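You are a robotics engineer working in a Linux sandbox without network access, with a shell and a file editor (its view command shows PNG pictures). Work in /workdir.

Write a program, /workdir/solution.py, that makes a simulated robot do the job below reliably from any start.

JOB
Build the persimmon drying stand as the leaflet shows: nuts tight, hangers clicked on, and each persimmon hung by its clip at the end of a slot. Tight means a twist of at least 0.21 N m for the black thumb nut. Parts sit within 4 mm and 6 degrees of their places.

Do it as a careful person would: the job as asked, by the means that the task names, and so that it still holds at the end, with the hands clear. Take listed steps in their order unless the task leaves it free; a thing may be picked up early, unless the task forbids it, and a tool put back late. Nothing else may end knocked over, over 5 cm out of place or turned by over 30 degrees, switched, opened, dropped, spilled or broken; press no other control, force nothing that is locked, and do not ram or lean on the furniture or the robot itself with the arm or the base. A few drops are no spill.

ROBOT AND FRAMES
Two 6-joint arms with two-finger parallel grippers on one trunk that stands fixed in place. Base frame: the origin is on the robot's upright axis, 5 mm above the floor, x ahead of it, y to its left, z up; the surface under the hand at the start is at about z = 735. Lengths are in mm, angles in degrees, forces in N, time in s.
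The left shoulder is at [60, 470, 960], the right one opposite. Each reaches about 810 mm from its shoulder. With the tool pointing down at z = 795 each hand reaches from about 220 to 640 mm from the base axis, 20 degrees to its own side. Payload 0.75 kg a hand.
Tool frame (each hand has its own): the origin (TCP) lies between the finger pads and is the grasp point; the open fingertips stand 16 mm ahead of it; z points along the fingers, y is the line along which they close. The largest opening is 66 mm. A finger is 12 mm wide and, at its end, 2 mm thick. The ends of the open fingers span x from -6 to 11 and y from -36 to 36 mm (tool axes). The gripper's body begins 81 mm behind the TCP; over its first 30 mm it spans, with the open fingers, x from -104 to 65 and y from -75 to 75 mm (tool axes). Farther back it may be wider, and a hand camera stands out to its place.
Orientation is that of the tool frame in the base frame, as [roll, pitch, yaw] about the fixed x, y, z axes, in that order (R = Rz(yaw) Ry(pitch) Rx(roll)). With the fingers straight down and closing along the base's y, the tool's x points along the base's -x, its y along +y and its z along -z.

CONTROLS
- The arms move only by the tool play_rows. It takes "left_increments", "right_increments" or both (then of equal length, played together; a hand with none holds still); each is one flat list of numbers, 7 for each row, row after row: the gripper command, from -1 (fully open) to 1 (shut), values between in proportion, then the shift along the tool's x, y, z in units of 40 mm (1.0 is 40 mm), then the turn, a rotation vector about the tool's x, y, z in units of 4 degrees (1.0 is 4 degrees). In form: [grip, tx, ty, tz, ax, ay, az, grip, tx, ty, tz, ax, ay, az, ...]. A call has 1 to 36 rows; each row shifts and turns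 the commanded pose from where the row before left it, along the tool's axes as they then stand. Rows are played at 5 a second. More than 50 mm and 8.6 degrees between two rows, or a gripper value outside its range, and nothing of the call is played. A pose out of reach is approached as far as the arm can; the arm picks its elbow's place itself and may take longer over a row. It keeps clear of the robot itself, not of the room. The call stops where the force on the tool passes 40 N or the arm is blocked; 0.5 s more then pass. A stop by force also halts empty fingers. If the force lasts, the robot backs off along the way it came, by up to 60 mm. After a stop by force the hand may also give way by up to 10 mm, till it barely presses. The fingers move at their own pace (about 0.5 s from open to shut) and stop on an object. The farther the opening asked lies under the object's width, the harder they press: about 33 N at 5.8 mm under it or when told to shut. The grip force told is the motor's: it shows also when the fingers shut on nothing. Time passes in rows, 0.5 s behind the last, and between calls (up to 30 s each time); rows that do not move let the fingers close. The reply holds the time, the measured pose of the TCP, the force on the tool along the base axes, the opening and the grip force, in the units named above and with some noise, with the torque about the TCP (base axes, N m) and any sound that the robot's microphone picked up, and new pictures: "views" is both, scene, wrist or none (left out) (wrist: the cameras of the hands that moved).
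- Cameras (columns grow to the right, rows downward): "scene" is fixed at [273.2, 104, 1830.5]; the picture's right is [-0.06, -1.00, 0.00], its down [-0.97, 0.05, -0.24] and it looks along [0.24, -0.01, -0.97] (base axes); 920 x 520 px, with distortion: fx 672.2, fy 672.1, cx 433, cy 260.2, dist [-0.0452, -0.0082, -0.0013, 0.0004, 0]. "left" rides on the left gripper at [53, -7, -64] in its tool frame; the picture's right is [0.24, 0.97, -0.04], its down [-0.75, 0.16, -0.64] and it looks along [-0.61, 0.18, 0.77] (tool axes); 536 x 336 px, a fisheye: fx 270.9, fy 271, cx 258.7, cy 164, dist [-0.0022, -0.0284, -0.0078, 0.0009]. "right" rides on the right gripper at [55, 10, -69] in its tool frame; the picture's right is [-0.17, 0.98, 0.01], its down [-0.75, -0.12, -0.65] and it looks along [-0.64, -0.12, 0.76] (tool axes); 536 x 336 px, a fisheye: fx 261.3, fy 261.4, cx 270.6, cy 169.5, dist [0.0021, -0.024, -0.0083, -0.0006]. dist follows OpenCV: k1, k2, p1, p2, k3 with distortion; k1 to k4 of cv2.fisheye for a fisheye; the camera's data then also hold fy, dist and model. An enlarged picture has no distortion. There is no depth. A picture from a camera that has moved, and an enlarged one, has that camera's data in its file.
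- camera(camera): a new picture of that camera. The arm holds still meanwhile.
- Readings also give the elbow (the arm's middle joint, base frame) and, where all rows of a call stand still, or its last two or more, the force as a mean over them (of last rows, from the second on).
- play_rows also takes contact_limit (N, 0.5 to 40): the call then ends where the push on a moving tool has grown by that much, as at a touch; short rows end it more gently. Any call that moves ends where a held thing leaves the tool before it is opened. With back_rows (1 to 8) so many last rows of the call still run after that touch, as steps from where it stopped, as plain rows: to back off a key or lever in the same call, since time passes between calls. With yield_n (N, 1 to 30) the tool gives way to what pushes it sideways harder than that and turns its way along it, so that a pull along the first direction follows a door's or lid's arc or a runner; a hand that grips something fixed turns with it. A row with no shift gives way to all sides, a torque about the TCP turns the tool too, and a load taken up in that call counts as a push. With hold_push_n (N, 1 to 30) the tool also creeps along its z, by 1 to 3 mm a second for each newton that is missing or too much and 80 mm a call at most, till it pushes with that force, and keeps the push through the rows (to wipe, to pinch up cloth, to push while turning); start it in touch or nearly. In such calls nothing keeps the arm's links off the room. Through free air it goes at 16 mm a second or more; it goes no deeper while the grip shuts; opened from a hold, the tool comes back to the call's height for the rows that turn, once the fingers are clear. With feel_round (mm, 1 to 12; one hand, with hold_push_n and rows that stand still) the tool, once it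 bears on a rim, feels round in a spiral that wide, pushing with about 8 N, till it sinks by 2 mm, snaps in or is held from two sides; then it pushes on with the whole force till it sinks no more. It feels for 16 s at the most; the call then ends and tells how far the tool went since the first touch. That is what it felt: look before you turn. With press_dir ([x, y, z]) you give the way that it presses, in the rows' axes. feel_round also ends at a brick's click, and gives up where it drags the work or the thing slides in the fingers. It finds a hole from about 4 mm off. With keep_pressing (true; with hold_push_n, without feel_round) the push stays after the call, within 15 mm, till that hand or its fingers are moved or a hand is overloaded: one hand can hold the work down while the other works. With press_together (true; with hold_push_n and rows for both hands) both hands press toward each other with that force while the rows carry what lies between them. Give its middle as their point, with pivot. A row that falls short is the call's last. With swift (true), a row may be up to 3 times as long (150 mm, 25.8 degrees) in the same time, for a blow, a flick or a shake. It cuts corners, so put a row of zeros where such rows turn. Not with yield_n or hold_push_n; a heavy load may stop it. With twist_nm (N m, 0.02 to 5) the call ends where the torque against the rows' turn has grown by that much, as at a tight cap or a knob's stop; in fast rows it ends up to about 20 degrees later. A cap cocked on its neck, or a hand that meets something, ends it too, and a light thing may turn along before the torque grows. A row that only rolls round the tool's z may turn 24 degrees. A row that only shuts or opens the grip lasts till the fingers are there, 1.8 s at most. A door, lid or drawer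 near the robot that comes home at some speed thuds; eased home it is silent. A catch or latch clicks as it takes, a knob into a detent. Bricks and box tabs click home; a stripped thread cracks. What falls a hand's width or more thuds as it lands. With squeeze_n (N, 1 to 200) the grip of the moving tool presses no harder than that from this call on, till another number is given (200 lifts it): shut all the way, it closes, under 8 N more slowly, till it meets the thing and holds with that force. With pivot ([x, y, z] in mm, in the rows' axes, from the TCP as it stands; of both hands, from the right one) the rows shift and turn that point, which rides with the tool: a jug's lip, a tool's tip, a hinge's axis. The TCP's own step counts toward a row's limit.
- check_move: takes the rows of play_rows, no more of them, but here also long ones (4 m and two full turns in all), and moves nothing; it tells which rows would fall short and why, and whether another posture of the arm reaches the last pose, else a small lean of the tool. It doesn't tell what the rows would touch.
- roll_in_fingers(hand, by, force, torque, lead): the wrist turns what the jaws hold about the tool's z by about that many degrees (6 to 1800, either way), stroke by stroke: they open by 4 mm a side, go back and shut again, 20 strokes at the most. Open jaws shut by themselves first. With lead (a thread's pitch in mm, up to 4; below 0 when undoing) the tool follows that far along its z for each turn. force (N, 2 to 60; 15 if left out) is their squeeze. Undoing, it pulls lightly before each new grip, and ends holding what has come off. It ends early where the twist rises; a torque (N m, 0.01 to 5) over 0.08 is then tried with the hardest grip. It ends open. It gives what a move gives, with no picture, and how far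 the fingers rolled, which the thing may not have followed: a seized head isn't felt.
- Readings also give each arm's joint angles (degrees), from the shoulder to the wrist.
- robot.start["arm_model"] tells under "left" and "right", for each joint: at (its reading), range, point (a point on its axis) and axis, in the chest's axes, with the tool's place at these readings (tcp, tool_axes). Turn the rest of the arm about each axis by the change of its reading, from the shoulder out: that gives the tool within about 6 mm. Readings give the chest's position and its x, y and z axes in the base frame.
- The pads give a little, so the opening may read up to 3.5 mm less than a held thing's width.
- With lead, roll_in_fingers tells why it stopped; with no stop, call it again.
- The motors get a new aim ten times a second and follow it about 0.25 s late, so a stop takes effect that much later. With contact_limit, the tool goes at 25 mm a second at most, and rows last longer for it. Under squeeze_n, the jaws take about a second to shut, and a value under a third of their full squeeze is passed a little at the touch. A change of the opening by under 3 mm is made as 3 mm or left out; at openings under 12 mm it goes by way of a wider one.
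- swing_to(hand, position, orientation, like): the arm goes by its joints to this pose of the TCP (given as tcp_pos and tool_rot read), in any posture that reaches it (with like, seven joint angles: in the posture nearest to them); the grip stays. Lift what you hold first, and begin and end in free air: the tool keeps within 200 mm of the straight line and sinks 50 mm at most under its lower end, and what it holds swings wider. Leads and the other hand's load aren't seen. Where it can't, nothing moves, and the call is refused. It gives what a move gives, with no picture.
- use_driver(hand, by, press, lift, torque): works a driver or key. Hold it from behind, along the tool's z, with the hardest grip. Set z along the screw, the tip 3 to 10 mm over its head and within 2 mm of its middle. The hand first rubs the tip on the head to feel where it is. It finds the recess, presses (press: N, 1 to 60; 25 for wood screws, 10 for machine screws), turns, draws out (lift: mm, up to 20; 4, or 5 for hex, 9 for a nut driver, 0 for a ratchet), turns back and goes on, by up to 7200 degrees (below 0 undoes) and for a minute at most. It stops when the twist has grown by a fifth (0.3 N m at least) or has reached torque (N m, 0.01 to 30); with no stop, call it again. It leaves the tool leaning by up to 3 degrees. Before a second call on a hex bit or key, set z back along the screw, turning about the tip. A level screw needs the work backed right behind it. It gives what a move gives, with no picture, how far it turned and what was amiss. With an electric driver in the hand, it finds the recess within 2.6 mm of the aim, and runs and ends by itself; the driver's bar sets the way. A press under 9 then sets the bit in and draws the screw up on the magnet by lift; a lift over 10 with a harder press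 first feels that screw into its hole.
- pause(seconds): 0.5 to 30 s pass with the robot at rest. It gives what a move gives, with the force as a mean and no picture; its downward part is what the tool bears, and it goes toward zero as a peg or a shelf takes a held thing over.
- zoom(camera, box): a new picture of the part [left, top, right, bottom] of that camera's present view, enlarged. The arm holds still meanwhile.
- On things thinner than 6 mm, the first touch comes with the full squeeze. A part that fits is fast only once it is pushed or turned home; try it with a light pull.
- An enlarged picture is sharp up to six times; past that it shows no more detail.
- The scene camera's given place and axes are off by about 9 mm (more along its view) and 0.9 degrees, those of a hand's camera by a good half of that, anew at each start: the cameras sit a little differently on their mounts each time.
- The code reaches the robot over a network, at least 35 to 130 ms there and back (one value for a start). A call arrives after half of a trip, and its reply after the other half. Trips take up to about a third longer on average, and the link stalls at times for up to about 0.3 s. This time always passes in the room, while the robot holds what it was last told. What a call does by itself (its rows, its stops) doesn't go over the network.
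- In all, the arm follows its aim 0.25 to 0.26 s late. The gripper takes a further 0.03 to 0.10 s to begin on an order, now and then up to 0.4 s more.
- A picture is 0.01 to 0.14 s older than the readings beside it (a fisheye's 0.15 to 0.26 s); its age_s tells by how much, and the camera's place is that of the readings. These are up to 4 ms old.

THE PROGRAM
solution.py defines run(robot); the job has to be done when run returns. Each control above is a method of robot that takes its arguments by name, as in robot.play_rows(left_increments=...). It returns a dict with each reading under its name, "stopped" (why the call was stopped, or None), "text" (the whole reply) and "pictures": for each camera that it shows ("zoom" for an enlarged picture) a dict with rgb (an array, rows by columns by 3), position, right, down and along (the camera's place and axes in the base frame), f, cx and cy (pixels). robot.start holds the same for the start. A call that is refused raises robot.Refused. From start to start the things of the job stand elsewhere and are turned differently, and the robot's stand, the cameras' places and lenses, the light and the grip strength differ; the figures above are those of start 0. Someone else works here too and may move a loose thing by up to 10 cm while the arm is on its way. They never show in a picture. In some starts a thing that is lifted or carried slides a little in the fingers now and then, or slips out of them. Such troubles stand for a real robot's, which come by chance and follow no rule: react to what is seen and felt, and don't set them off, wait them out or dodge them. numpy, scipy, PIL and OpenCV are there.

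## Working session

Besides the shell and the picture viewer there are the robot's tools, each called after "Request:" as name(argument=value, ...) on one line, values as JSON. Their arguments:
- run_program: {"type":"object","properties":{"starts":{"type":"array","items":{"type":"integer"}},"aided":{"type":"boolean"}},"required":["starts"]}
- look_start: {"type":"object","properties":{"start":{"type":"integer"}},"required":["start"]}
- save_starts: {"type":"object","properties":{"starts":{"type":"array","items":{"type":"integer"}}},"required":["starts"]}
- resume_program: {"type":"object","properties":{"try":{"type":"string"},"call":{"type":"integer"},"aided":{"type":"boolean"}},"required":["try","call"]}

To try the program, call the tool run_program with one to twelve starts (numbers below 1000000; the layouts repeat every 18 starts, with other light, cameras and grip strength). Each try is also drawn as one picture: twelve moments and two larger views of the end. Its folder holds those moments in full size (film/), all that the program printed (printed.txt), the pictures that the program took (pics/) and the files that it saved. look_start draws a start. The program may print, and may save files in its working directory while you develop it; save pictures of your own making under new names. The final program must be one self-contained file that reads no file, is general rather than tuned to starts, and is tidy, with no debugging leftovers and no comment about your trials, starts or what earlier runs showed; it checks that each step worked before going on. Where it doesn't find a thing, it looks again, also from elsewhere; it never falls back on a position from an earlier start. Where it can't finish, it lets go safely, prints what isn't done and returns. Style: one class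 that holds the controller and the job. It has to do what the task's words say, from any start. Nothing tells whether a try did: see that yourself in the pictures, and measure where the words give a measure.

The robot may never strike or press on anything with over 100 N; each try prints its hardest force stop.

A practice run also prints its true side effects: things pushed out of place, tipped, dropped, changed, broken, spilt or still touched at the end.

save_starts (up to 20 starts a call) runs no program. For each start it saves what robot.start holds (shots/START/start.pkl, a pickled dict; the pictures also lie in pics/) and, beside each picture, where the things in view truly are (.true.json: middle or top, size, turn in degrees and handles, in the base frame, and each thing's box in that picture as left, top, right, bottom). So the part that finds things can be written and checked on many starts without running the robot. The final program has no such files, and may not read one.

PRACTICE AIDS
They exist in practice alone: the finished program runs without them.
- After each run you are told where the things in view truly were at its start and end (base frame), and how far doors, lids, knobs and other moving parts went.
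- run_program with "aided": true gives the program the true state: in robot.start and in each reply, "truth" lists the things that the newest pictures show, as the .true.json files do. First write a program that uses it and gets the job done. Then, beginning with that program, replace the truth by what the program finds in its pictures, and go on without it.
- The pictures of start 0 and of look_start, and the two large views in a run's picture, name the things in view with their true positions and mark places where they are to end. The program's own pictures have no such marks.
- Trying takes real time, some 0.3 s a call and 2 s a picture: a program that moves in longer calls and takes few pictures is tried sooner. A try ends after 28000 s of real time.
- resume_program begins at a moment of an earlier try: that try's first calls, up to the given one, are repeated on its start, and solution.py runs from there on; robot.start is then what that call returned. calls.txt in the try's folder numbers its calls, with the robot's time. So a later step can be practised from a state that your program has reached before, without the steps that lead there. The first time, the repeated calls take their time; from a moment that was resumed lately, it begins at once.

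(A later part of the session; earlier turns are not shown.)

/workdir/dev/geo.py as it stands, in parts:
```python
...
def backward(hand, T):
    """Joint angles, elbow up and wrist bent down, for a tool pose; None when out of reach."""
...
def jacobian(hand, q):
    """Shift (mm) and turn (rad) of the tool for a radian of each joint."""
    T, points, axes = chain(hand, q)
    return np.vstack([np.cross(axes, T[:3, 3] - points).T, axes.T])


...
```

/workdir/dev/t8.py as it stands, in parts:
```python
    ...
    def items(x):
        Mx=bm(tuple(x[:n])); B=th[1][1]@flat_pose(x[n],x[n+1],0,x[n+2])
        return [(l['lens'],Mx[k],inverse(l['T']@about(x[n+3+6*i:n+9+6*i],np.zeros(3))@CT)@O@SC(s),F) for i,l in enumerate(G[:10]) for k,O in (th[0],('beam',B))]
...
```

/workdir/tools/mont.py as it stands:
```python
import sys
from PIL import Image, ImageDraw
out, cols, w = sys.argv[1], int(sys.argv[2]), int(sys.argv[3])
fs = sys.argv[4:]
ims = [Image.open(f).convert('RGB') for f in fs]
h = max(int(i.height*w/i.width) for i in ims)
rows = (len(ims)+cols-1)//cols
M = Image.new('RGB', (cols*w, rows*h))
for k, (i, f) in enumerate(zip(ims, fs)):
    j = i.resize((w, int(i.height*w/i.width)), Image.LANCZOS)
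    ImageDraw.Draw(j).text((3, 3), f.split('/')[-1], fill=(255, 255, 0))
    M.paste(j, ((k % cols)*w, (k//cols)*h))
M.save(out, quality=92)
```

```bash
cd /workdir && cat dev/fitdev.py dev/arm0.py && cat solution.py
```

```text
from vis import *
import pickle
from PIL import Image
np.set_printoptions(precision=2, suppress=True, linewidth=200)
KIND={'sole':'sole','beam':'beam','post':'post','persimmon':'fruit','nut':'nut','hanger':'hanger','block':'block'}
def truth_things(tr):
    so=[t for t in tr if 'sole' in t['name']][0]; s=so['size'][0]/330; out=[]
    for t in tr:
        k=KIND[t['name'].split()[-1]]
        z=t['foot_top_z'][0]+(21*s if k=='post' else 0)
        out.append((k,flat_pose(t['centre'][0],t['centre'][1],z,t['yaw']+(90 if k in('hanger','block') else 0))))
    return s,out
def SC(s): return np.diag([s,s,s,1.])
def draw(lens, marks_list, fn, k=1):
    im=cv2.resize(lens['rgb'],None,fx=k,fy=k,interpolation=cv2.INTER_CUBIC)
    for m in marks_list:
        for p in m['pixels']:
            q=np.round((p+.5)*k-.5).astype(int); im[q[1]:q[1]+1+(k>1),q[0]:q[0]+1+(k>1)]=(255,0,255)
    Image.fromarray(im).save(fn)
def fit(items, x0, prior, spans=(24,10,5,3), verbose=False):
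    """items(x) -> list of (lens, solids, T, others)"""
    x=np.array(x0,float); prior=np.array(prior,float)
    for span in spans:
        its=items(x); ms=[outline(*it) for it in its]
        idx=[i for i,m in enumerate(ms) if len(m['points'])]
        if not idx: return x,None,0,ms
        rs=[edge_responses(its[i][0],ms[i],span) for i in idx]
        where=np.concatenate([r[0] for r in rs]); st=np.concatenate([r[1] for r in rs])
        def off(x):
            its=items(x); o=[]
            for i in idx:
                m=ms[i]; V=np.concatenate([s['corners'] for s in its[i][1]]); t=m['t'][:,None]
                P=V[m['keys'][:,0]]*(1-t)+V[m['keys'][:,1]]*t
                o.append(((project(its[i][0],carry(its[i][2],P))-m['pixels'])*m['across']).sum(1))
            return np.concatenate(o)
        e=prior*1e-2
        o0=off(x)
        J=np.stack([(off(x+np.eye(len(x))[i]*e[i])-o0)/e[i] for i in range(len(x))],1)
        d=np.zeros(len(x))
        for sig in np.geomspace(span*.6,max(span*.15,.7),12):
            r=where-(J@d)[:,None]; w=st*np.exp(-.5*(r/sig)**2); W=w.sum(1)
            tgt=(w*where).sum(1)/(W+1e-9); W=W/(W+.15)*np.minimum(1,st.max(1)*2)
            H=J.T@(J*W[:,None])/(4*sig**2)+np.diag(prior**-2.)
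            d=np.linalg.solve(H,J.T@(W*tgt)/(4*sig**2)-(x-x0)/prior**2)
        x=x+d
    r=where-(J@d)[:,None]; q=(st*np.exp(-.5*(r/1.2)**2)).max(1).mean()
    return x,np.linalg.inv(H),q,[outline(*it) for it in items(x)]
def about(x, c):
    R=turn(x[3:6]); return pose(np.asarray(c)-R@c+x[:3],R)
def grid_shift(lens, bodies, R=120):
    """image shift that best aligns the outline"""
    im=cv2.GaussianBlur(lens['rgb'].astype(np.float32),(0,0),2.5)
    gx=cv2.Sobel(im,cv2.CV_32F,1,0); gy=cv2.Sobel(im,cv2.CV_32F,0,1)
    ms=[outline(lens,s,T) for s,T in bodies]; P=np.concatenate([m['pixels'] for m in ms]); N=np.concatenate([m['across'] for m in ms])
    best=(-1,0,0);H,W=im.shape[:2]
    for dy in range(-R,R+1,3):
        for dx in range(-R,R+1,3):
            u=np.clip(P[:,0]+dx,0,W-1).astype(int); v=np.clip(P[:,1]+dy,0,H-1).astype(int)
            sc=np.minimum(np.linalg.norm(gx[v,u]*N[:,:1]+gy[v,u]*N[:,1:],axis=1),100).mean()
            if sc>best[0]: best=(sc,dx,dy)
    return best[1:]
FING=[solid([(x,s*y,z) for x,y,z in [(a,b,17) for a in(-3,8) for b in(-1,4)]+[(a,b,-35) for a in(-27,27) for b in(-1,26)]+[(a,b,-85) for a in(-24,27) for b in(-1,26)]],HIDDEN) for s in(-1,1)]
def fingers(camtool, opening):
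    I=inverse(camtool); return [([FING[i]], I@pose((0,s*opening/2,0))) for i,s in enumerate((-1,1))]
def grav(h,q):
    T,P,A=chain(h,q)
    ms=[(0.8,(P[1]+P[2])/2,2),(0.75,(P[2]+P[4])/2,3),(0.75,P[4]+T[:3,2]*80-T[:3,0]*12,6)]
    tau=np.zeros(6)
    for m,c,n in ms:
        for j in range(n): tau[j]+=A[j]@np.cross((c-P[j])/1000,[0,0,-9.81*m])
    return tau
from geo import *
import pickle
np.set_printoptions(precision=2, suppress=True, linewidth=200)
class Arm0:
    def __init__(self, robot):
        self.robot = robot; self.reply = robot.start
        self.command = {h: read_pose(robot.start, h) for h in SHOULDER}
        self.jaw = {h: -1.0 for h in SHOULDER}
        self.slack = {h: np.array([[-.2, -1.8, -.45, -.2, -.5, -.1], [.2, .6, .65, .2, .0, .3]]) for h in SHOULDER}
        self.f = open('log.txt', 'w'); self.pics = []
    def log(self, *a): print(*a, file=self.f, flush=True)
    def read(self, h): return read_pose(self.reply, h)
    def play(self, h, poses, **opt):
        for i in range(0, len(poses), 36):
            rows = []
            for B in poses[i:i+36]:
                D = inverse(self.command[h]) @ B; self.command[h] = B
                rows += [self.jaw[h], *(D[:3, 3] / 40), *(turn_of(D) / 4)]
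            self.reply = self.robot.play_rows(**{h + '_increments': [float(x) for x in rows]}, **opt)
            if self.reply['stopped']: self.log('STOP', self.reply['stopped']); break
        return self.reply
    def go(self, h, T, speed=30, rest=1):
        A = self.read(h); d, a = gap(A, T); n = int(1.5*max(d / speed, a / 6)) + 1
        q = backward(h, A); qc = backward(h, self.command[h]); lag = qc - q if qc is not None else np.zeros(6)
        lo, hi = self.slack[h]; out = []
        for t in (np.arange(n) + 1) / n:
            qn = backward(h, blend(A, T, t*t*(3-2*t))); dq = qn - q; q = qn
            k = np.clip(np.abs(dq) / np.array([.05,.1,.1,.15,.15,.3]), 0, 1)**2
            lag = lag + k * (np.where(dq > 0, hi, lo) - lag)
            out.append(forward(h, q + lag))
        return self.play(h, out + [out[-1]] * rest)
    def settle(self, h, T, tol=.5, n=10):
        errs = []
        for i in range(n):
            A = self.read(h); e = T[:3,3]-A[:3,3]; errs.append(np.linalg.norm(e*[1,1,.5]))
            if errs[-1] < tol: break
            q = backward(h, A); lag = backward(h, self.command[h]) - q
            J = jacobian(h, q)*np.pi/180; J[3:] *= 180/np.pi
            W = np.array([1,1,.6,.35,.35,.5]); err = np.r_[e, turn_of(T[:3,:3]@A[:3,:3].T)]
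            dq = np.linalg.lstsq(np.vstack([J*W[:,None], np.diag([.3,.8,.3,.1,.1,.1])]), np.r_[err*W, np.zeros(6)], rcond=None)[0]
            lo, hi = self.slack[h]
            k = np.clip(np.abs(dq) / np.array([.04,.1,.1,.15,.15,.3]), 0, 1)**2
            edge = np.where(dq > 0, np.maximum(hi, lag), np.minimum(lo, lag))
            P = forward(h, q + dq + lag + .8*k*(edge-lag))
            self.play(h, [P])
        self.log('settle', np.array(errs), gap(self.read(h), T)[1].round(2))
    def snap(self, h, name, box=[100,0,440,200]):
        z = self.robot.zoom(camera=h, box=box)
        self.pics.append(dict(name=name, cam=h, pic=z['pictures']['zoom'], read={k: self.read(k) for k in SHOULDER}, cmd=dict(self.command), opening={k: self.reply[k+'_opening'] for k in SHOULDER}, truth=z.get('truth')))
    def show(self, tag, h):
        r = self.reply
        self.log(tag, r['clock'], 'read', self.read(h)[:3,3], 'lag', self.command[h][:3,3]-self.read(h)[:3,3], 'qlag', backward(h,self.command[h])-backward(h,self.read(h)), 'F', r[h+'_force'], r[h+'_wrist_torque'], r[h+'_opening'])
    def save(self): pickle.dump(dict(pics=self.pics, start=self.robot.start), open('data.pkl', 'wb'))
import sys; sys.path.insert(0,'/workdir/dev')
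from arm0 import *
from PIL import Image
def run(robot):
    A = Arm0(robot)
    CT = {h: inverse(read_pose(robot.start,h))@camera_pose(robot.start['pictures'][h]) for h in SHOULDER}
    OFF = {'left': np.array([-0.17,0.33,-0.1,-0.51,-0.71,1.05]), 'right': np.array([-0.78,0.3,1.5,4,-2.5,-2.6])}
    def look(h, name, X, half):
        C = forward(h, backward(h, A.read(h))+OFF[h])@CT[h]; P = carry(inverse(C), X)
        lens = robot.start['pictures'][h]; u, v = project(lens, P); k = half*lens['f']/np.linalg.norm(P)
        A.snap(h, name, [int(max(0,u-k)), int(max(0,v-k)), int(min(535,u+k)), int(min(335,v+k))])
        Image.fromarray(A.pics[-1]['pic']['rgb'][::-1,::-1]).save(name+'.png')
    h = 'right'
    T = pose((330,-330,734+85), tool_axes(-14, 45)); A.go(h, shifted(T,[0,0,120])); A.go(h, T, rest=3)
    look(h, 'h1', [475,-366,750], 85); look(h, 'h2', [464,-411,750], 40); look(h, 'h3', [475,-366,750], 40)
    A.go(h, shifted(T,[0,0,120]))
    T = pose((470,-230,880), tool_axes(30, 45)); A.go(h, T, rest=3)
    look(h, 'p1', [543,-181,865], 35)
    A.go(h, pose((300,-215,1030), tool_axes(50)))
    h = 'left'
    T = pose((430,380,734+80), tool_axes(0, 40)); A.go(h, shifted(T,[0,0,120])); A.go(h, T, rest=3)
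    look(h, 'f1', [508,388,772], 48)
    A.go(h, shifted(T,[0,0,120]))
    A.jaw[h] = 1
    T = pose((602,226.3,758+30), tool_axes(-25, 15)); T = forward(h, backward(h, T)-OFF[h]); T = shifted(T, [0,-2.7,-2])
    A.go(h, shifted(T,[0,0,120])); A.go(h, T); A.settle(h, T, 1); look(h, 's1', [602,226.3,758], 25)
    T = shifted(T, [0,0,-24]); A.go(h, T); A.show('in', h); look(h, 's2', [602,226.3,758], 25)
    for i in range(9):
        A.play(h, [shifted(A.command[h], [-1.2*k, -3*k, 0]) for k in (1,2,3,3)]); A.show('drag', h)
    A.go(h, shifted(A.read(h), [-20,0,100]))
    A.save()
```

View /workdir/start0/pics/000_scene.png

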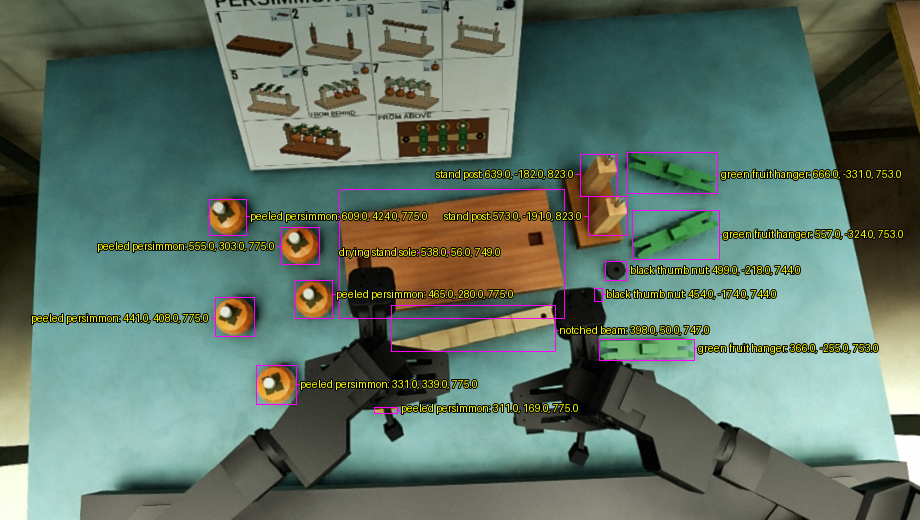

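```bash
cd /workdir && ls runs/007_start15 && python3 tools/mont.py tmp/a.jpg 4 450 runs/007_start15/{h1,h2,h3,p1,f1,s1,s2}.png tmp/p15_nut1.png && cat dev/t9.py && python3 -c "
import pickle,json
d=pickle.load(open('shots/0/start.pkl','rb'))
print(d.keys()); print({k:v for k,v in d['pictures']['left'].items() if k!='rgb'})
t=json.load(open('shots/0/pics/000_scene.true.json')) 
print(t if isinstance(t,dict) and 0 else json.dumps(t)[:1500])
"; ls shots/0/pics
```

```text
calls.txt
data.pkl
f1.png
film
film.png
h1.png
h2.png
h3.png
log.txt
p1.png
pics
printed.txt
s1.png
s2.png
solution.py
from fitdev import *
from functools import lru_cache
cams=pickle.load(open('/workdir/tmp/scenecams.pkl','rb'))
S={}
for st in (16,2,15):
    D=pickle.load(open(f'/workdir/runs/004_start{st}/data.pkl','rb'))
    s,th=truth_things(D['start']['truth']); S[st]=(s,th,{p['name']:p['pic'] for p in D['pics'] if p['cam']=='scene'})
for kind,pn,dims in (('sole','sole',dict(span=135.,socket=20.5,sw=160.,sh=26.)),('beam','beam',dict(span=135.,notch=29.4,pitch=71.4,ndepth=4.5,hole=4.5,bl=310.,bw=28.,bh=22.)),
      ('post','post',dict(post=100.,stud=33.,studr=3.8,pw=26.)),('nut','nut',dict(nutr=15.,nuth=16.,nuthole=4.5)),
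      ('hanger','hanger',dict(plate0=16.,plate1=20.,bossl=26.,bossw=16.,slotx=46.,slotw=6.5,mouthx=62.,mouthw=14.,legx=16.,legt=3.,legw=28.,hl=72.,hw=28.,hh=33.)),
      ('fruit','persimmon',dict(headr=7.5,head0=65.,head1=76.,stemr=2.5,body=50.))):
    V=[]
    for st,(s,th,P) in S.items():
        for i,O in enumerate([O for k,O in th if k==kind][:2]):
            if pn+str(i+1) in P: V.append((P[pn+str(i+1)],inverse(cams[st]),O,s))
    @lru_cache(50)
    def bm(t): return build(**dict(zip(dims,t)))[kind][(1 if kind=='post' else 0):]
    n=len(dims)
    items=lambda x:[(l,bm(tuple(x[:n])),C@O@flat_pose(*x[n+4*i:n+4*i+4])@SC(s),[]) for i,(l,C,O,s) in enumerate(V)]
    x0=np.r_[list(dims.values()),np.zeros(4*len(V))]; pr=[1.5,1.5,1.5,1 if kind not in('nut','fruit') else 8]*len(V)
    x,cov,q,ms=fit(items,x0,np.r_[[.01]*n,pr],spans=(20,10))
    x,cov,q,ms=fit(items,x,np.r_[[2]*n,pr],spans=(14,8,5,3))
    print(kind,round(q,2),{k:round(float(v),2) for k,v in zip(dims,x)},x[n:].reshape(-1,4)[:,3])
    draw(V[2][0],[ms[2]],f'/workdir/tmp/d_{kind}.png',2)
dict_keys(['stopped', 'text', 'clock', 'left_tcp_pos', 'left_tool_rot', 'left_force', 'left_wrist_torque', 'left_opening', 'left_grip_force', 'left_joint angles', 'left_elbow', 'right_tcp_pos', 'right_tool_rot', 'right_force', 'right_wrist_torque', 'right_opening', 'right_grip_force', 'right_joint angles', 'right_elbow', 'chest position', 'chest axes', 'pictures', 'arm_model'])
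{'position': array([ 265.4,  147.7, 1098.4]), 'right': array([-0.2363,  0.9702,  0.0544]), 'down': array([0.7591, 0.1493, 0.6336]), 'along': array([ 0.6066,  0.1909, -0.7717]), 'f': 270.9, 'cx': 258.7, 'cy': 164.0, 'fy': 271.0, 'dist': array([-0.0022, -0.0284, -0.0078,  0.0009]), 'model': 'fisheye', 'age_s': 0.209}
{"time_s": 0.0, "things": [{"name": "drying stand sole", "centre": [538.0, 56.0, 749.0], "size": [348.0, 169.0, 27.0], "yaw": -84.0, "tilt": 0, "foot_top_z": [735.0, 763.0], "box": [339, 189, 564, 318]}, {"name": "notched beam", "centre": [398.0, 50.0, 747.0], "size": [327.0, 29.0, 23.0], "yaw": -79.0, "tilt": 0, "foot_top_z": [735.0, 759.0], "box": [391, 305, 555, 351]}, {"name": "stand post", "centre": [573.0, -191.0, 823.0], "size": [27.0, 27.0, 165.0], "yaw": 97.0, "tilt": 0, "foot_top_z": [741.0, 906.0], "box": [588, 196, 627, 235]}, {"name": "stand post", "centre": [639.0, -182.0, 823.0], "size": [27.0, 27.0, 165.0], "yaw": -85.0, "tilt": 0, "foot_top_z": [741.0, 906.0], "box": [580, 154, 617, 196]}, {"name": "peeled persimmon", "centre": [311.0, 169.0, 775.0], "size": [60.0, 60.0, 80.0], "yaw": -62.0, "tilt": 0, "foot_top_z": [735.0, 815.0], "box": [374, 407, 397, 413]}, {"name": "peeled persimmon", "centre": [465.0, 280.0, 775.0], "size": [60.0, 60.0, 80.0], "yaw": -94.0, "tilt": 0, "foot_top_z": [735.0, 815.0], "box": [295, 280, 332, 318]}, {"name": "peeled persimmon", "centre": [555.0, 303.0, 775.0], "size": [60.0, 60.0, 80.0], "yaw": -99.0, "tilt": 0, "foot_top_z": [735.0, 815.0], "box": [281, 227, 319, 264]}, {"name": "peeled persimmon", "centre": [331.0, 339.0, 775.0], "size": [60.0, 60.0, 80.0], "yaw": -117.0, "tilt": 0, "foot_top_z": [735.0, 815.0], "box": [256, 365, 296, 404]}, {"name": "peeled persimmon", "centre": [441.0, 408.0, 775.0], "size":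 [60.0, 60.0, 
000_left.json
000_left.png
000_left.true.json
000_right.json
000_right.png
000_right.true.json
000_scene.json
000_scene.png
000_scene.true.json
```

View /workdir/tmp/a.jpg

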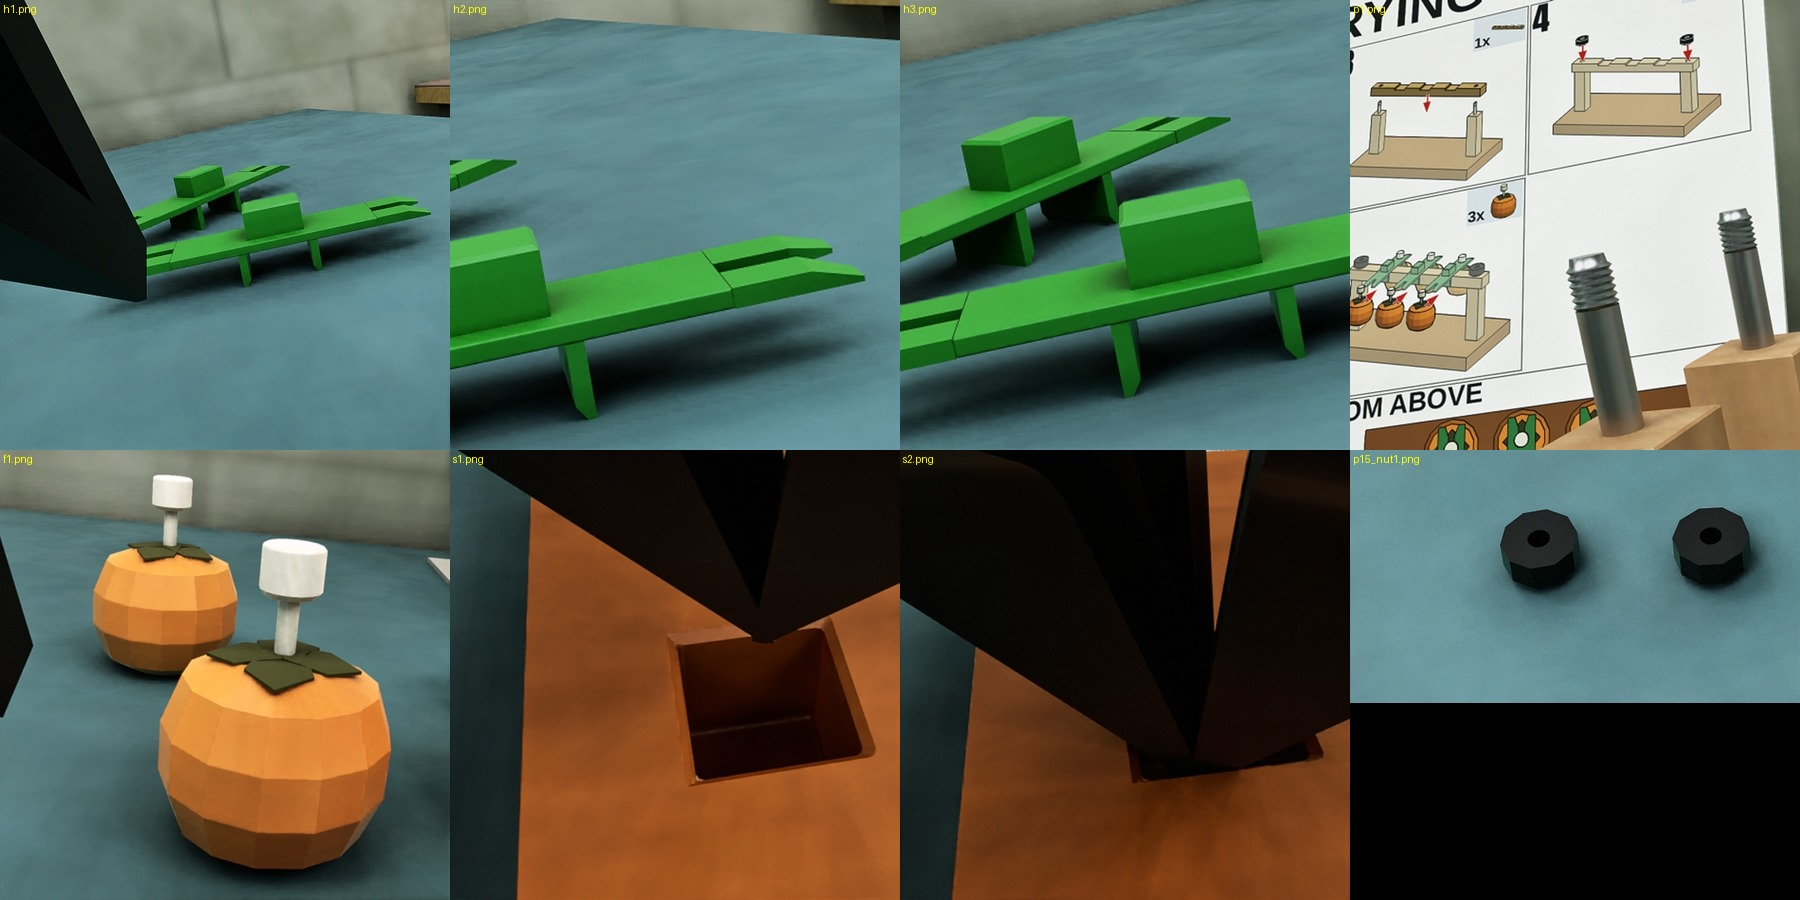

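```bash
cd /workdir && cat dev/t5.py; python3 -c "
import pickle
d=pickle.load(open('tmp/steps.pkl','rb')); print(type(d),len(d)); print(d[10] if isinstance(d,list) else d.keys())
"; cat runs/007_start15/log.txt; ls runs/003_start16 runs/005_start15; head -c 1500 runs/003_start16/printed.txt
```

```text
from fitdev import *
M=build(stud=33.)
D=pickle.load(open(f'/workdir/runs/005_start15/data.pkl','rb'))
s,th=truth_things(D['start']['truth'])
th=[t for t in th if t[0] in('sole','beam')]
x=np.zeros(6); L=[]; h='left'
for n,p in enumerate(D['log']):
    lens=p['pic']; C=camera_pose(lens); T=p['read']; CT=inverse(T)@C; F=fingers(CT,66)
    items=lambda x:[(lens,M[k],inverse(T@about(x,np.zeros(3))@CT)@O@SC(s),F) for k,O in th]
    if n==0:
        CT0=CT
        x,cov,q,ms=fit(items,x,[6,6,6,3,3,3],spans=(40,30,16,8,4,3))
        it2=lambda y:[(lens,M[k],inverse(T@about(y,np.zeros(3))@CT)@O@(flat_pose(y[6],y[7],0,y[8]) if k=='beam' else np.eye(4))@SC(s),F) for k,O in th]
        y,cov,q,ms=fit(it2,np.r_[x,0,0,0],[6,6,6,3,3,3,1,1,1],spans=(8,4,3)); x=y[:6]; print(y,q)
        th[1]=('beam',th[1][1]@flat_pose(y[6],y[7],0,y[8]))
    x,cov,q,ms=fit(items,x,[6,6,6,3,3,3],spans=(10,4,3))
    lens.pop('smooth')
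    L.append(dict(tag=p['tag'],C=T@about(x,np.zeros(3))@CT,read=C@inverse(CT0),cmd=p['cmd'],r=p['r'],q=q,CT=CT0))
pickle.dump(L,open('/workdir/tmp/steps.pkl','wb'))
<class 'list'> 253
{'tag': 'j0', 'C': array([[ 3.49393514e-01,  6.65105504e-01,  6.59968818e-01,
         4.07269297e+02],
       [ 9.36632077e-01, -2.28838607e-01, -2.65241859e-01,
         1.39214142e+02],
       [-2.53874754e-02,  7.10821750e-01, -7.02913875e-01,
         9.33745267e+02],
       [ 0.00000000e+00,  0.00000000e+00,  0.00000000e+00,
         1.00000000e+00]]), 'read': array([[-8.65323579e-01,  4.77828574e-01,  1.51310796e-01,
         4.56837575e+02],
       [ 4.70333842e-01,  8.78451268e-01, -8.43175331e-02,
         1.20119055e+02],
       [-1.73208487e-01, -1.79536137e-03, -9.84883545e-01,
         8.83167749e+02],
       [ 0.00000000e+00,  0.00000000e+00,  0.00000000e+00,
         1.00000000e+00]]), 'cmd': array([[-8.61332269e-01,  4.84809620e-01,  1.51876118e-01,
         4.56223467e+02],
       [ 4.77444273e-01,  8.74619707e-01, -8.41863071e-02,
         1.16861268e+02],
       [-1.73648178e-01,  4.84502137e-17, -9.84807753e-01,
         8.80000000e+02],
       [ 0.00000000e+00,  0.00000000e+00,  0.00000000e+00,
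         1.00000000e+00]]), 'r': {'stopped': None, 'text': "clock: 12.6\nleft_tcp_pos: [457.0, 119.6, 882.6]\nleft_tool_rot: [-179.9, 10.1, 151.4]\nleft_force: [-8.6, 8.9, -1.1]\nleft_wrist_torque: [-0.04, -0.09, 0.0]\nleft_opening: 65.9\nleft_grip_force: 0.0\nleft_joint angles: [42.3, 32.9, 0.0, 76.6, -2.6, 60.7, 14.7]\nleft_elbow: [218.2, 327.0, 1179.8]\nright_tcp_pos: [141.6, -213.4, 1028.1]\nright_tool_rot: [-179.6, 0.3, -108.5]\nright_force: [2.8, 8.4, 2.4]\nright_wrist_torque: [0.29, -0.06, -0.05]\nright_opening: 65.9\nright_grip_force: 0.0\nright_joint angles: [72.6, -16.7, 0.0, 113.7, -0.4, 82.8, 1.1]\nright_elbow: [51.0, -498.1, 1264.0]\nleft joints allow a turn about the tool's z of: [190.0, -160.0]\nchest position: [0.2, 0.0, 959.9]\nchest axes: [[1.0, 0.0, 0.0], [0.0, 1.0, 0.0], [0.0, 0.0, 1.0]]", 'clock': 12.6, 'left_tcp_pos': [457.0, 119.6, 882.6], 'left_tool_rot': [-179.9, 10.1, 151.4], 'left_force': [-8.6, 8.9, -1.1], 'left_wrist_torque': [-0.04, -0.09, 0.0], 'left_opening': 65.9, 'left_grip_force': 0.0, 'left_joint angles': [42.3, 32.9, 0.0, 76.6, -2.6, 60.7, 14.7], 'left_elbow': [218.2, 327.0, 1179.8], 'right_tcp_pos': [141.6, -213.4, 1028.1], 'right_tool_rot': [-179.6, 0.3, -108.5], 'right_force': [2.8, 8.4, 2.4], 'right_wrist_torque': [0.29, -0.06, -0.05], 'right_opening': 65.9, 'right_grip_force': 0.0, 'right_joint angles': [72.6, -16.7, 0.0, 113.7, -0.4, 82.8, 1.1], 'right_elbow': [51.0, -498.1, 1264.0], "left joints allow a turn about the tool's z of": [190.0, -160.0], 'chest position': [0.2, 0.0, 959.9], 'chest axes': [[1.0, 0.0, 0.0], [0.0, 1.0, 0.0], [0.0, 0.0, 1.0]], 'truth': [{'name': 'drying stand sole', 'centre': [591.0, 102.0, 746.0], 'size': [305.0, 148.0, 24.0], 'yaw': -95.0, 'tilt': 0, 'foot_top_z': [734.0, 758.0]}, {'name': 'notched beam',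 'centre': [446.0, 111.0, 744.0], 'size': [286.0, 26.0, 20.0], 'yaw': -84.0, 'tilt': 0, 'foot_top_z': [734.0, 754.0]}, {'name': 'stand post', 'centre': [543.0, -181.0, 811.0], 'size': [24.0, 24.0, 145.0], 'yaw': 87.0, 'tilt': 0, 'foot_top_z': [739.0, 884.0]}, {'name': 'stand post', 'centre': [602.0, -184.0, 811.0], 'size': [24.0, 24.0, 145.0], 'yaw': 87.0, 'tilt': 0, 'foot_top_z': [739.0, 884.0]}, {'name': 'peeled persimmon', 'centre': [319.0, 213.0, 769.0], 'size': [53.0, 53.0, 70.0], 'yaw': -79.0, 'tilt': 0, 'foot_top_z': [734.0, 804.0]}, {'name': 'peeled persimmon', 'centre': [528.0, 311.0, 769.0], 'size': [53.0, 53.0, 70.0], 'yaw': -97.0, 'tilt': 0, 'foot_top_z': [734.0, 804.0]}, {'name': 'peeled persimmon', 'centre': [599.0, 300.0, 769.0], 'size': [53.0, 53.0, 70.0], 'yaw': -102.0, 'tilt': 0, 'foot_top_z': [734.0, 804.0]}, {'name': 'peeled persimmon', 'centre': [306.0, 367.0, 769.0], 'size': [53.0, 53.0, 70.0], 'yaw': -103.0, 'tilt': 0, 'foot_top_z': [734.0, 804.0]}, {'name': 'peeled persimmon', 'centre': [508.0, 388.0, 769.0], 'size': [53.0, 53.0, 70.0], 'yaw': -89.0, 'tilt': 0, 'foot_top_z': [734.0, 804.0]}, {'name': 'peeled persimmon', 'centre': [612.0, 443.0, 769.0], 'size': [53.0, 53.0, 70.0], 'yaw': -104.0, 'tilt': 0, 'foot_top_z': [734.0, 804.0]}, {'name': 'black thumb nut', 'centre': [373.0, -106.0, 741.0], 'size': [28.0, 28.0, 15.0], 'yaw': -58.0, 'tilt': 0, 'foot_top_z': [734.0, 749.0]}, {'name': 'black thumb nut', 'centre': [433.0, -122.0, 741.0], 'size': [28.0, 28.0, 15.0], 'yaw': -66.0, 'tilt': 0, 'foot_top_z': [734.0, 749.0]}, {'name': 'green fruit hanger', 'centre': [475.0, -366.0, 749.0], 'size': [26.0, 133.0, 30.0], 'yaw': -14.0, 'tilt': 0, 'foot_top_z': [734.0, 764.0]}, {'name': 'green fruit hanger', 'centre': [584.0, -354.0, 749.0], 'size': [26.0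, 133.0, 30.0], 'yaw': 32.0, 'tilt': 0, 'foot_top_z': [734.0, 764.0]}, {'name': 'green fruit hanger', 'centre': [737.0, -210.0, 749.0], 'size': [26.0, 133.0, 30.0], 'yaw': 19.0, 'tilt': 0, 'foot_top_z': [734.0, 764.0]}, {'name': 'post block', 'centre': [572.0, -183.0, 746.0], 'size': [65.0, 111.0, 24.0], 'yaw': -93.0, 'tilt': 0, 'foot_top_z': [734.0, 758.0]}]}, 'q': np.float64(0.8437180485764154), 'CT': array([[ 1.55216465e-01, -8.10618989e-01, -5.64627934e-01,
         4.61139783e+01],
       [ 9.87866606e-01,  1.30392705e-01,  8.43641576e-02,
        -1.29464493e+01],
       [ 5.23617545e-03, -5.70871787e-01,  8.21022524e-01,
        -6.24402150e+01],
       [ 0.00000000e+00,  0.00000000e+00,  0.00000000e+00,
         1.00000000e+00]])}
settle [2.54 2.05 1.04 0.3 ] 0.17
in 30.8 read [601.6 227.8 765.4] lag [ -2.85   3.57 -10.52] qlag [ 0.16  0.74  0.63  0.17 -0.63  0.03] F [0.9, -1.2, 4.3] [0.04, 0.27, 0.04] 0.0
drag 32.4 read [601.8 227.7 765. ] lag [ -6.65  -5.33 -10.12] qlag [-0.7   0.8   0.4  -0.16 -0.37 -0.  ] F [3.3, 3.5, 4.7] [0.07, 0.21, -0.01] 0.0
drag 33.8 read [599.5 221.4 764.9] lag [ -7.95  -8.03 -10.02] qlag [-0.93  0.86  0.23 -0.41 -0.17  0.03] F [-6.2, 8.4, 7.4] [0.01, 0.07, -0.01] 0.0
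drag 35.1 read [597.6 215.5 765.5] lag [ -9.65 -11.13 -10.62] qlag [-1.21  0.96  0.12 -0.68 -0.09  0.51] F [-6.8, 9.1, 7.8] [-0.09, -0.19, 0.01] 0.0
drag 36.5 read [595.6 210.5 765.9] lag [-11.25 -15.13 -11.02] qlag [-1.64  1.12 -0.11 -0.62 -0.02  0.25] F [-4.5, 11.1, 8.9] [-0.16, -0.21, 0.05] 0.0
drag 37.8 read [589.6 198.3 765.9] lag [ -8.85 -11.93 -11.02] qlag [-1.3   1.34 -0.55 -0.46  0.22 -0.01] F [-10.3, 12.6, 7.1] [-0.2, -0.27, 0.0] 0.0
drag 39.2 read [587.1 187.3 766.7] lag [ -9.95  -9.93 -11.82] qlag [-1.15  1.11  0.06 -0.6  -0.09  0.4 ] F [-11.0, 12.9, 8.5] [-0.17, -0.2, 0.02] 0.0
drag 40.5 read [584.4 179.9 767. ] lag [-10.85 -11.53 -12.12] qlag [-1.32  1.17 -0.02 -0.63 -0.09  0.44] F [-10.1, 12.9, 8.2] [-0.16, -0.2, 0.04] 0.0
drag 41.9 read [580.6 171.8 767. ] lag [-10.65 -12.43 -12.12] qlag [-1.39  1.3  -0.26 -0.61 -0.07 -0.03] F [-11.3, 14.1, 7.0] [-0.15, -0.22, 0.04] 0.0
drag 43.3 read [577.4 161.7 767.4] lag [-11.05 -11.33 -12.52] qlag [-1.3   1.31 -0.25 -0.71  0.08  0.5 ] F [-10.3, 12.7, 9.1] [-0.12, -0.19, 0.04] 0.0
runs/003_start16:
calls.txt
film
film.png
open.png
pics
printed.txt
shut.png
shutz.png
shutz2.png
shutz3.png
solution.py

runs/005_start15:
calls.txt
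data.pkl
film
film.png
pics
printed.txt
solution.py
/workdir/runs/003_start16 True 2
start t 0.0 [417.5, -212.1, 987.7] [-179.6, -0.5, -180.0] [-0.2, -0.5, 0.2] [0.03, 0.01, 0.0] 66.0 None
zero t 0.8 [417.6, -212.1, 987.8] [-179.5, -0.5, -180.0] [-4.0, -2.9, -2.4] [0.16, -0.14, 0.03] 66.0 None
clock: 0.8
left_tcp_pos: [273.0, 98.6, 1070.1]
left_tool_rot: [179.3, -0.4, 179.9]
left_force: [-2.2, 3.5, -2.8]
left_mean force: [-1.55, 2.74, -1.96]
left_wrist_torque: [-0.11, -0.07, 0.01]
left_opening: 66.0
left_grip_force: 0.0
left_joint angles: [60.2, 14.5, 0.0, 68.9, 0.0, 97.4, 60.0]
left_elbow: [126.2, 355.0, 1235.8]
right_tcp_pos: [417.6, -212.1, 987.8]
right_tool_rot: [-179.5, -0.5, -180.0]
right_force: [-4.0, -2.9, -2.4]
right_mean force: [-2.99, -2.5, -1.71]
right_wrist_torque: [0.16, -0.14, 0.03]
right_opening: 66.0
right_grip_force: 0.1
right_joint angles: [35.8, 17.4, 0.0, 80.6, -0.1, 82.8, 35.8]
right_elbow: [179.0, -384.0, 1228.9]
right joints allow a turn about the tool's z of: [140.0, -210.0]
chest position: [0.1, 0.2, 960.1]
chest axes: [[1.0, 0.0, 0.0], [0.0, 1.0, 0.0], [0.0, 0.0, 1.0]]
['stopped', 'text', 'clock', 'left_tcp_pos', 'left_tool_rot', 'left_force', 'left_mean force', 'left_wrist_torque', 'left_opening', 'left_grip_force', 'left_joint angles', 'left_elbow', 'right_tcp_pos', 'right_tool_rot', 'right_force', 'right_mean force', 'right_wrist_torque', 'right_opening', 'right_grip_force', 'right_joint angles', 'right_elbow', "right joints allow a turn about the tool's z of", 'chest position', 'chest axes', 'pic
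```

```bash
cd /workdir/dev && cat > t10.py <<'E'
from fitdev import *
L=pickle.load(open('/workdir/tmp/steps.pkl','rb')); h='left'
lag=[];tau=[]
for l in L:
    q=backward(h,l['read']); lag.append(backward(h,l['cmd'])-q)
    r=l['r']; tau.append(jacobian(h,q).T@np.r_[np.array(r[h+'_force'])/1000,r[h+'_wrist_torque']])
lag=np.array(lag);tau=np.array(tau)
for j in range(6):
    A=np.c_[lag[:,j],np.ones(len(lag))]; c=np.linalg.lstsq(A,tau[:,j],rcond=None)[0]
    print(j,c,'K Nm/rad',-c[0]*57.3,'rms',(A@c-tau[:,j]).std().round(3),'range',tau[:,j].min().round(2),tau[:,j].max().round(2),lag[:,j].min().round(2),lag[:,j].max().round(2))
import cv2
im=np.full((600,1800,3),255,np.uint8)
for j in range(6):
    x=lag[:,j];y=tau[:,j]
    P=np.c_[(x-x.min())/np.ptp(x)*560+20+600*(j%3),(y-y.min())/np.ptp(y)*260+20+300*(j//3)].astype(int)
    cv2.polylines(im,[P],False,(200,200,200))
    for p in P: cv2.circle(im,tuple(p),2,(0,0,255),-1)
cv2.imwrite('/workdir/tmp/a.png',cv2.resize(im,None,fx=.7,fy=.7,interpolation=cv2.INTER_AREA))
E
python3 t10.py
```

```text
0 [-0.97  0.  ] K Nm/rad 55.40821598258079 rms 0.251 range -0.82 0.65 -0.34 0.3
1 [-0.28  0.15] K Nm/rad 16.15342155780753 rms 1.146 range -2.3 3.11 -2.14 0.84
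2 [-5.09  1.47] K Nm/rad 291.8835714622944 rms 1.282 range -4.04 4.41 -0.84 0.98
3 [-0.09 -0.02] K Nm/rad 5.18102159462541 rms 0.097 range -0.32 0.22 -0.42 0.34
4 [2.25 1.33] K Nm/rad -128.8751594664479 rms 1.317 range -2.76 2.72 -0.88 0.39
5 [-0.01  0.  ] K Nm/rad 0.7705901181261491 rms 0.026 range -0.07 0.08 -0.24 0.63
```

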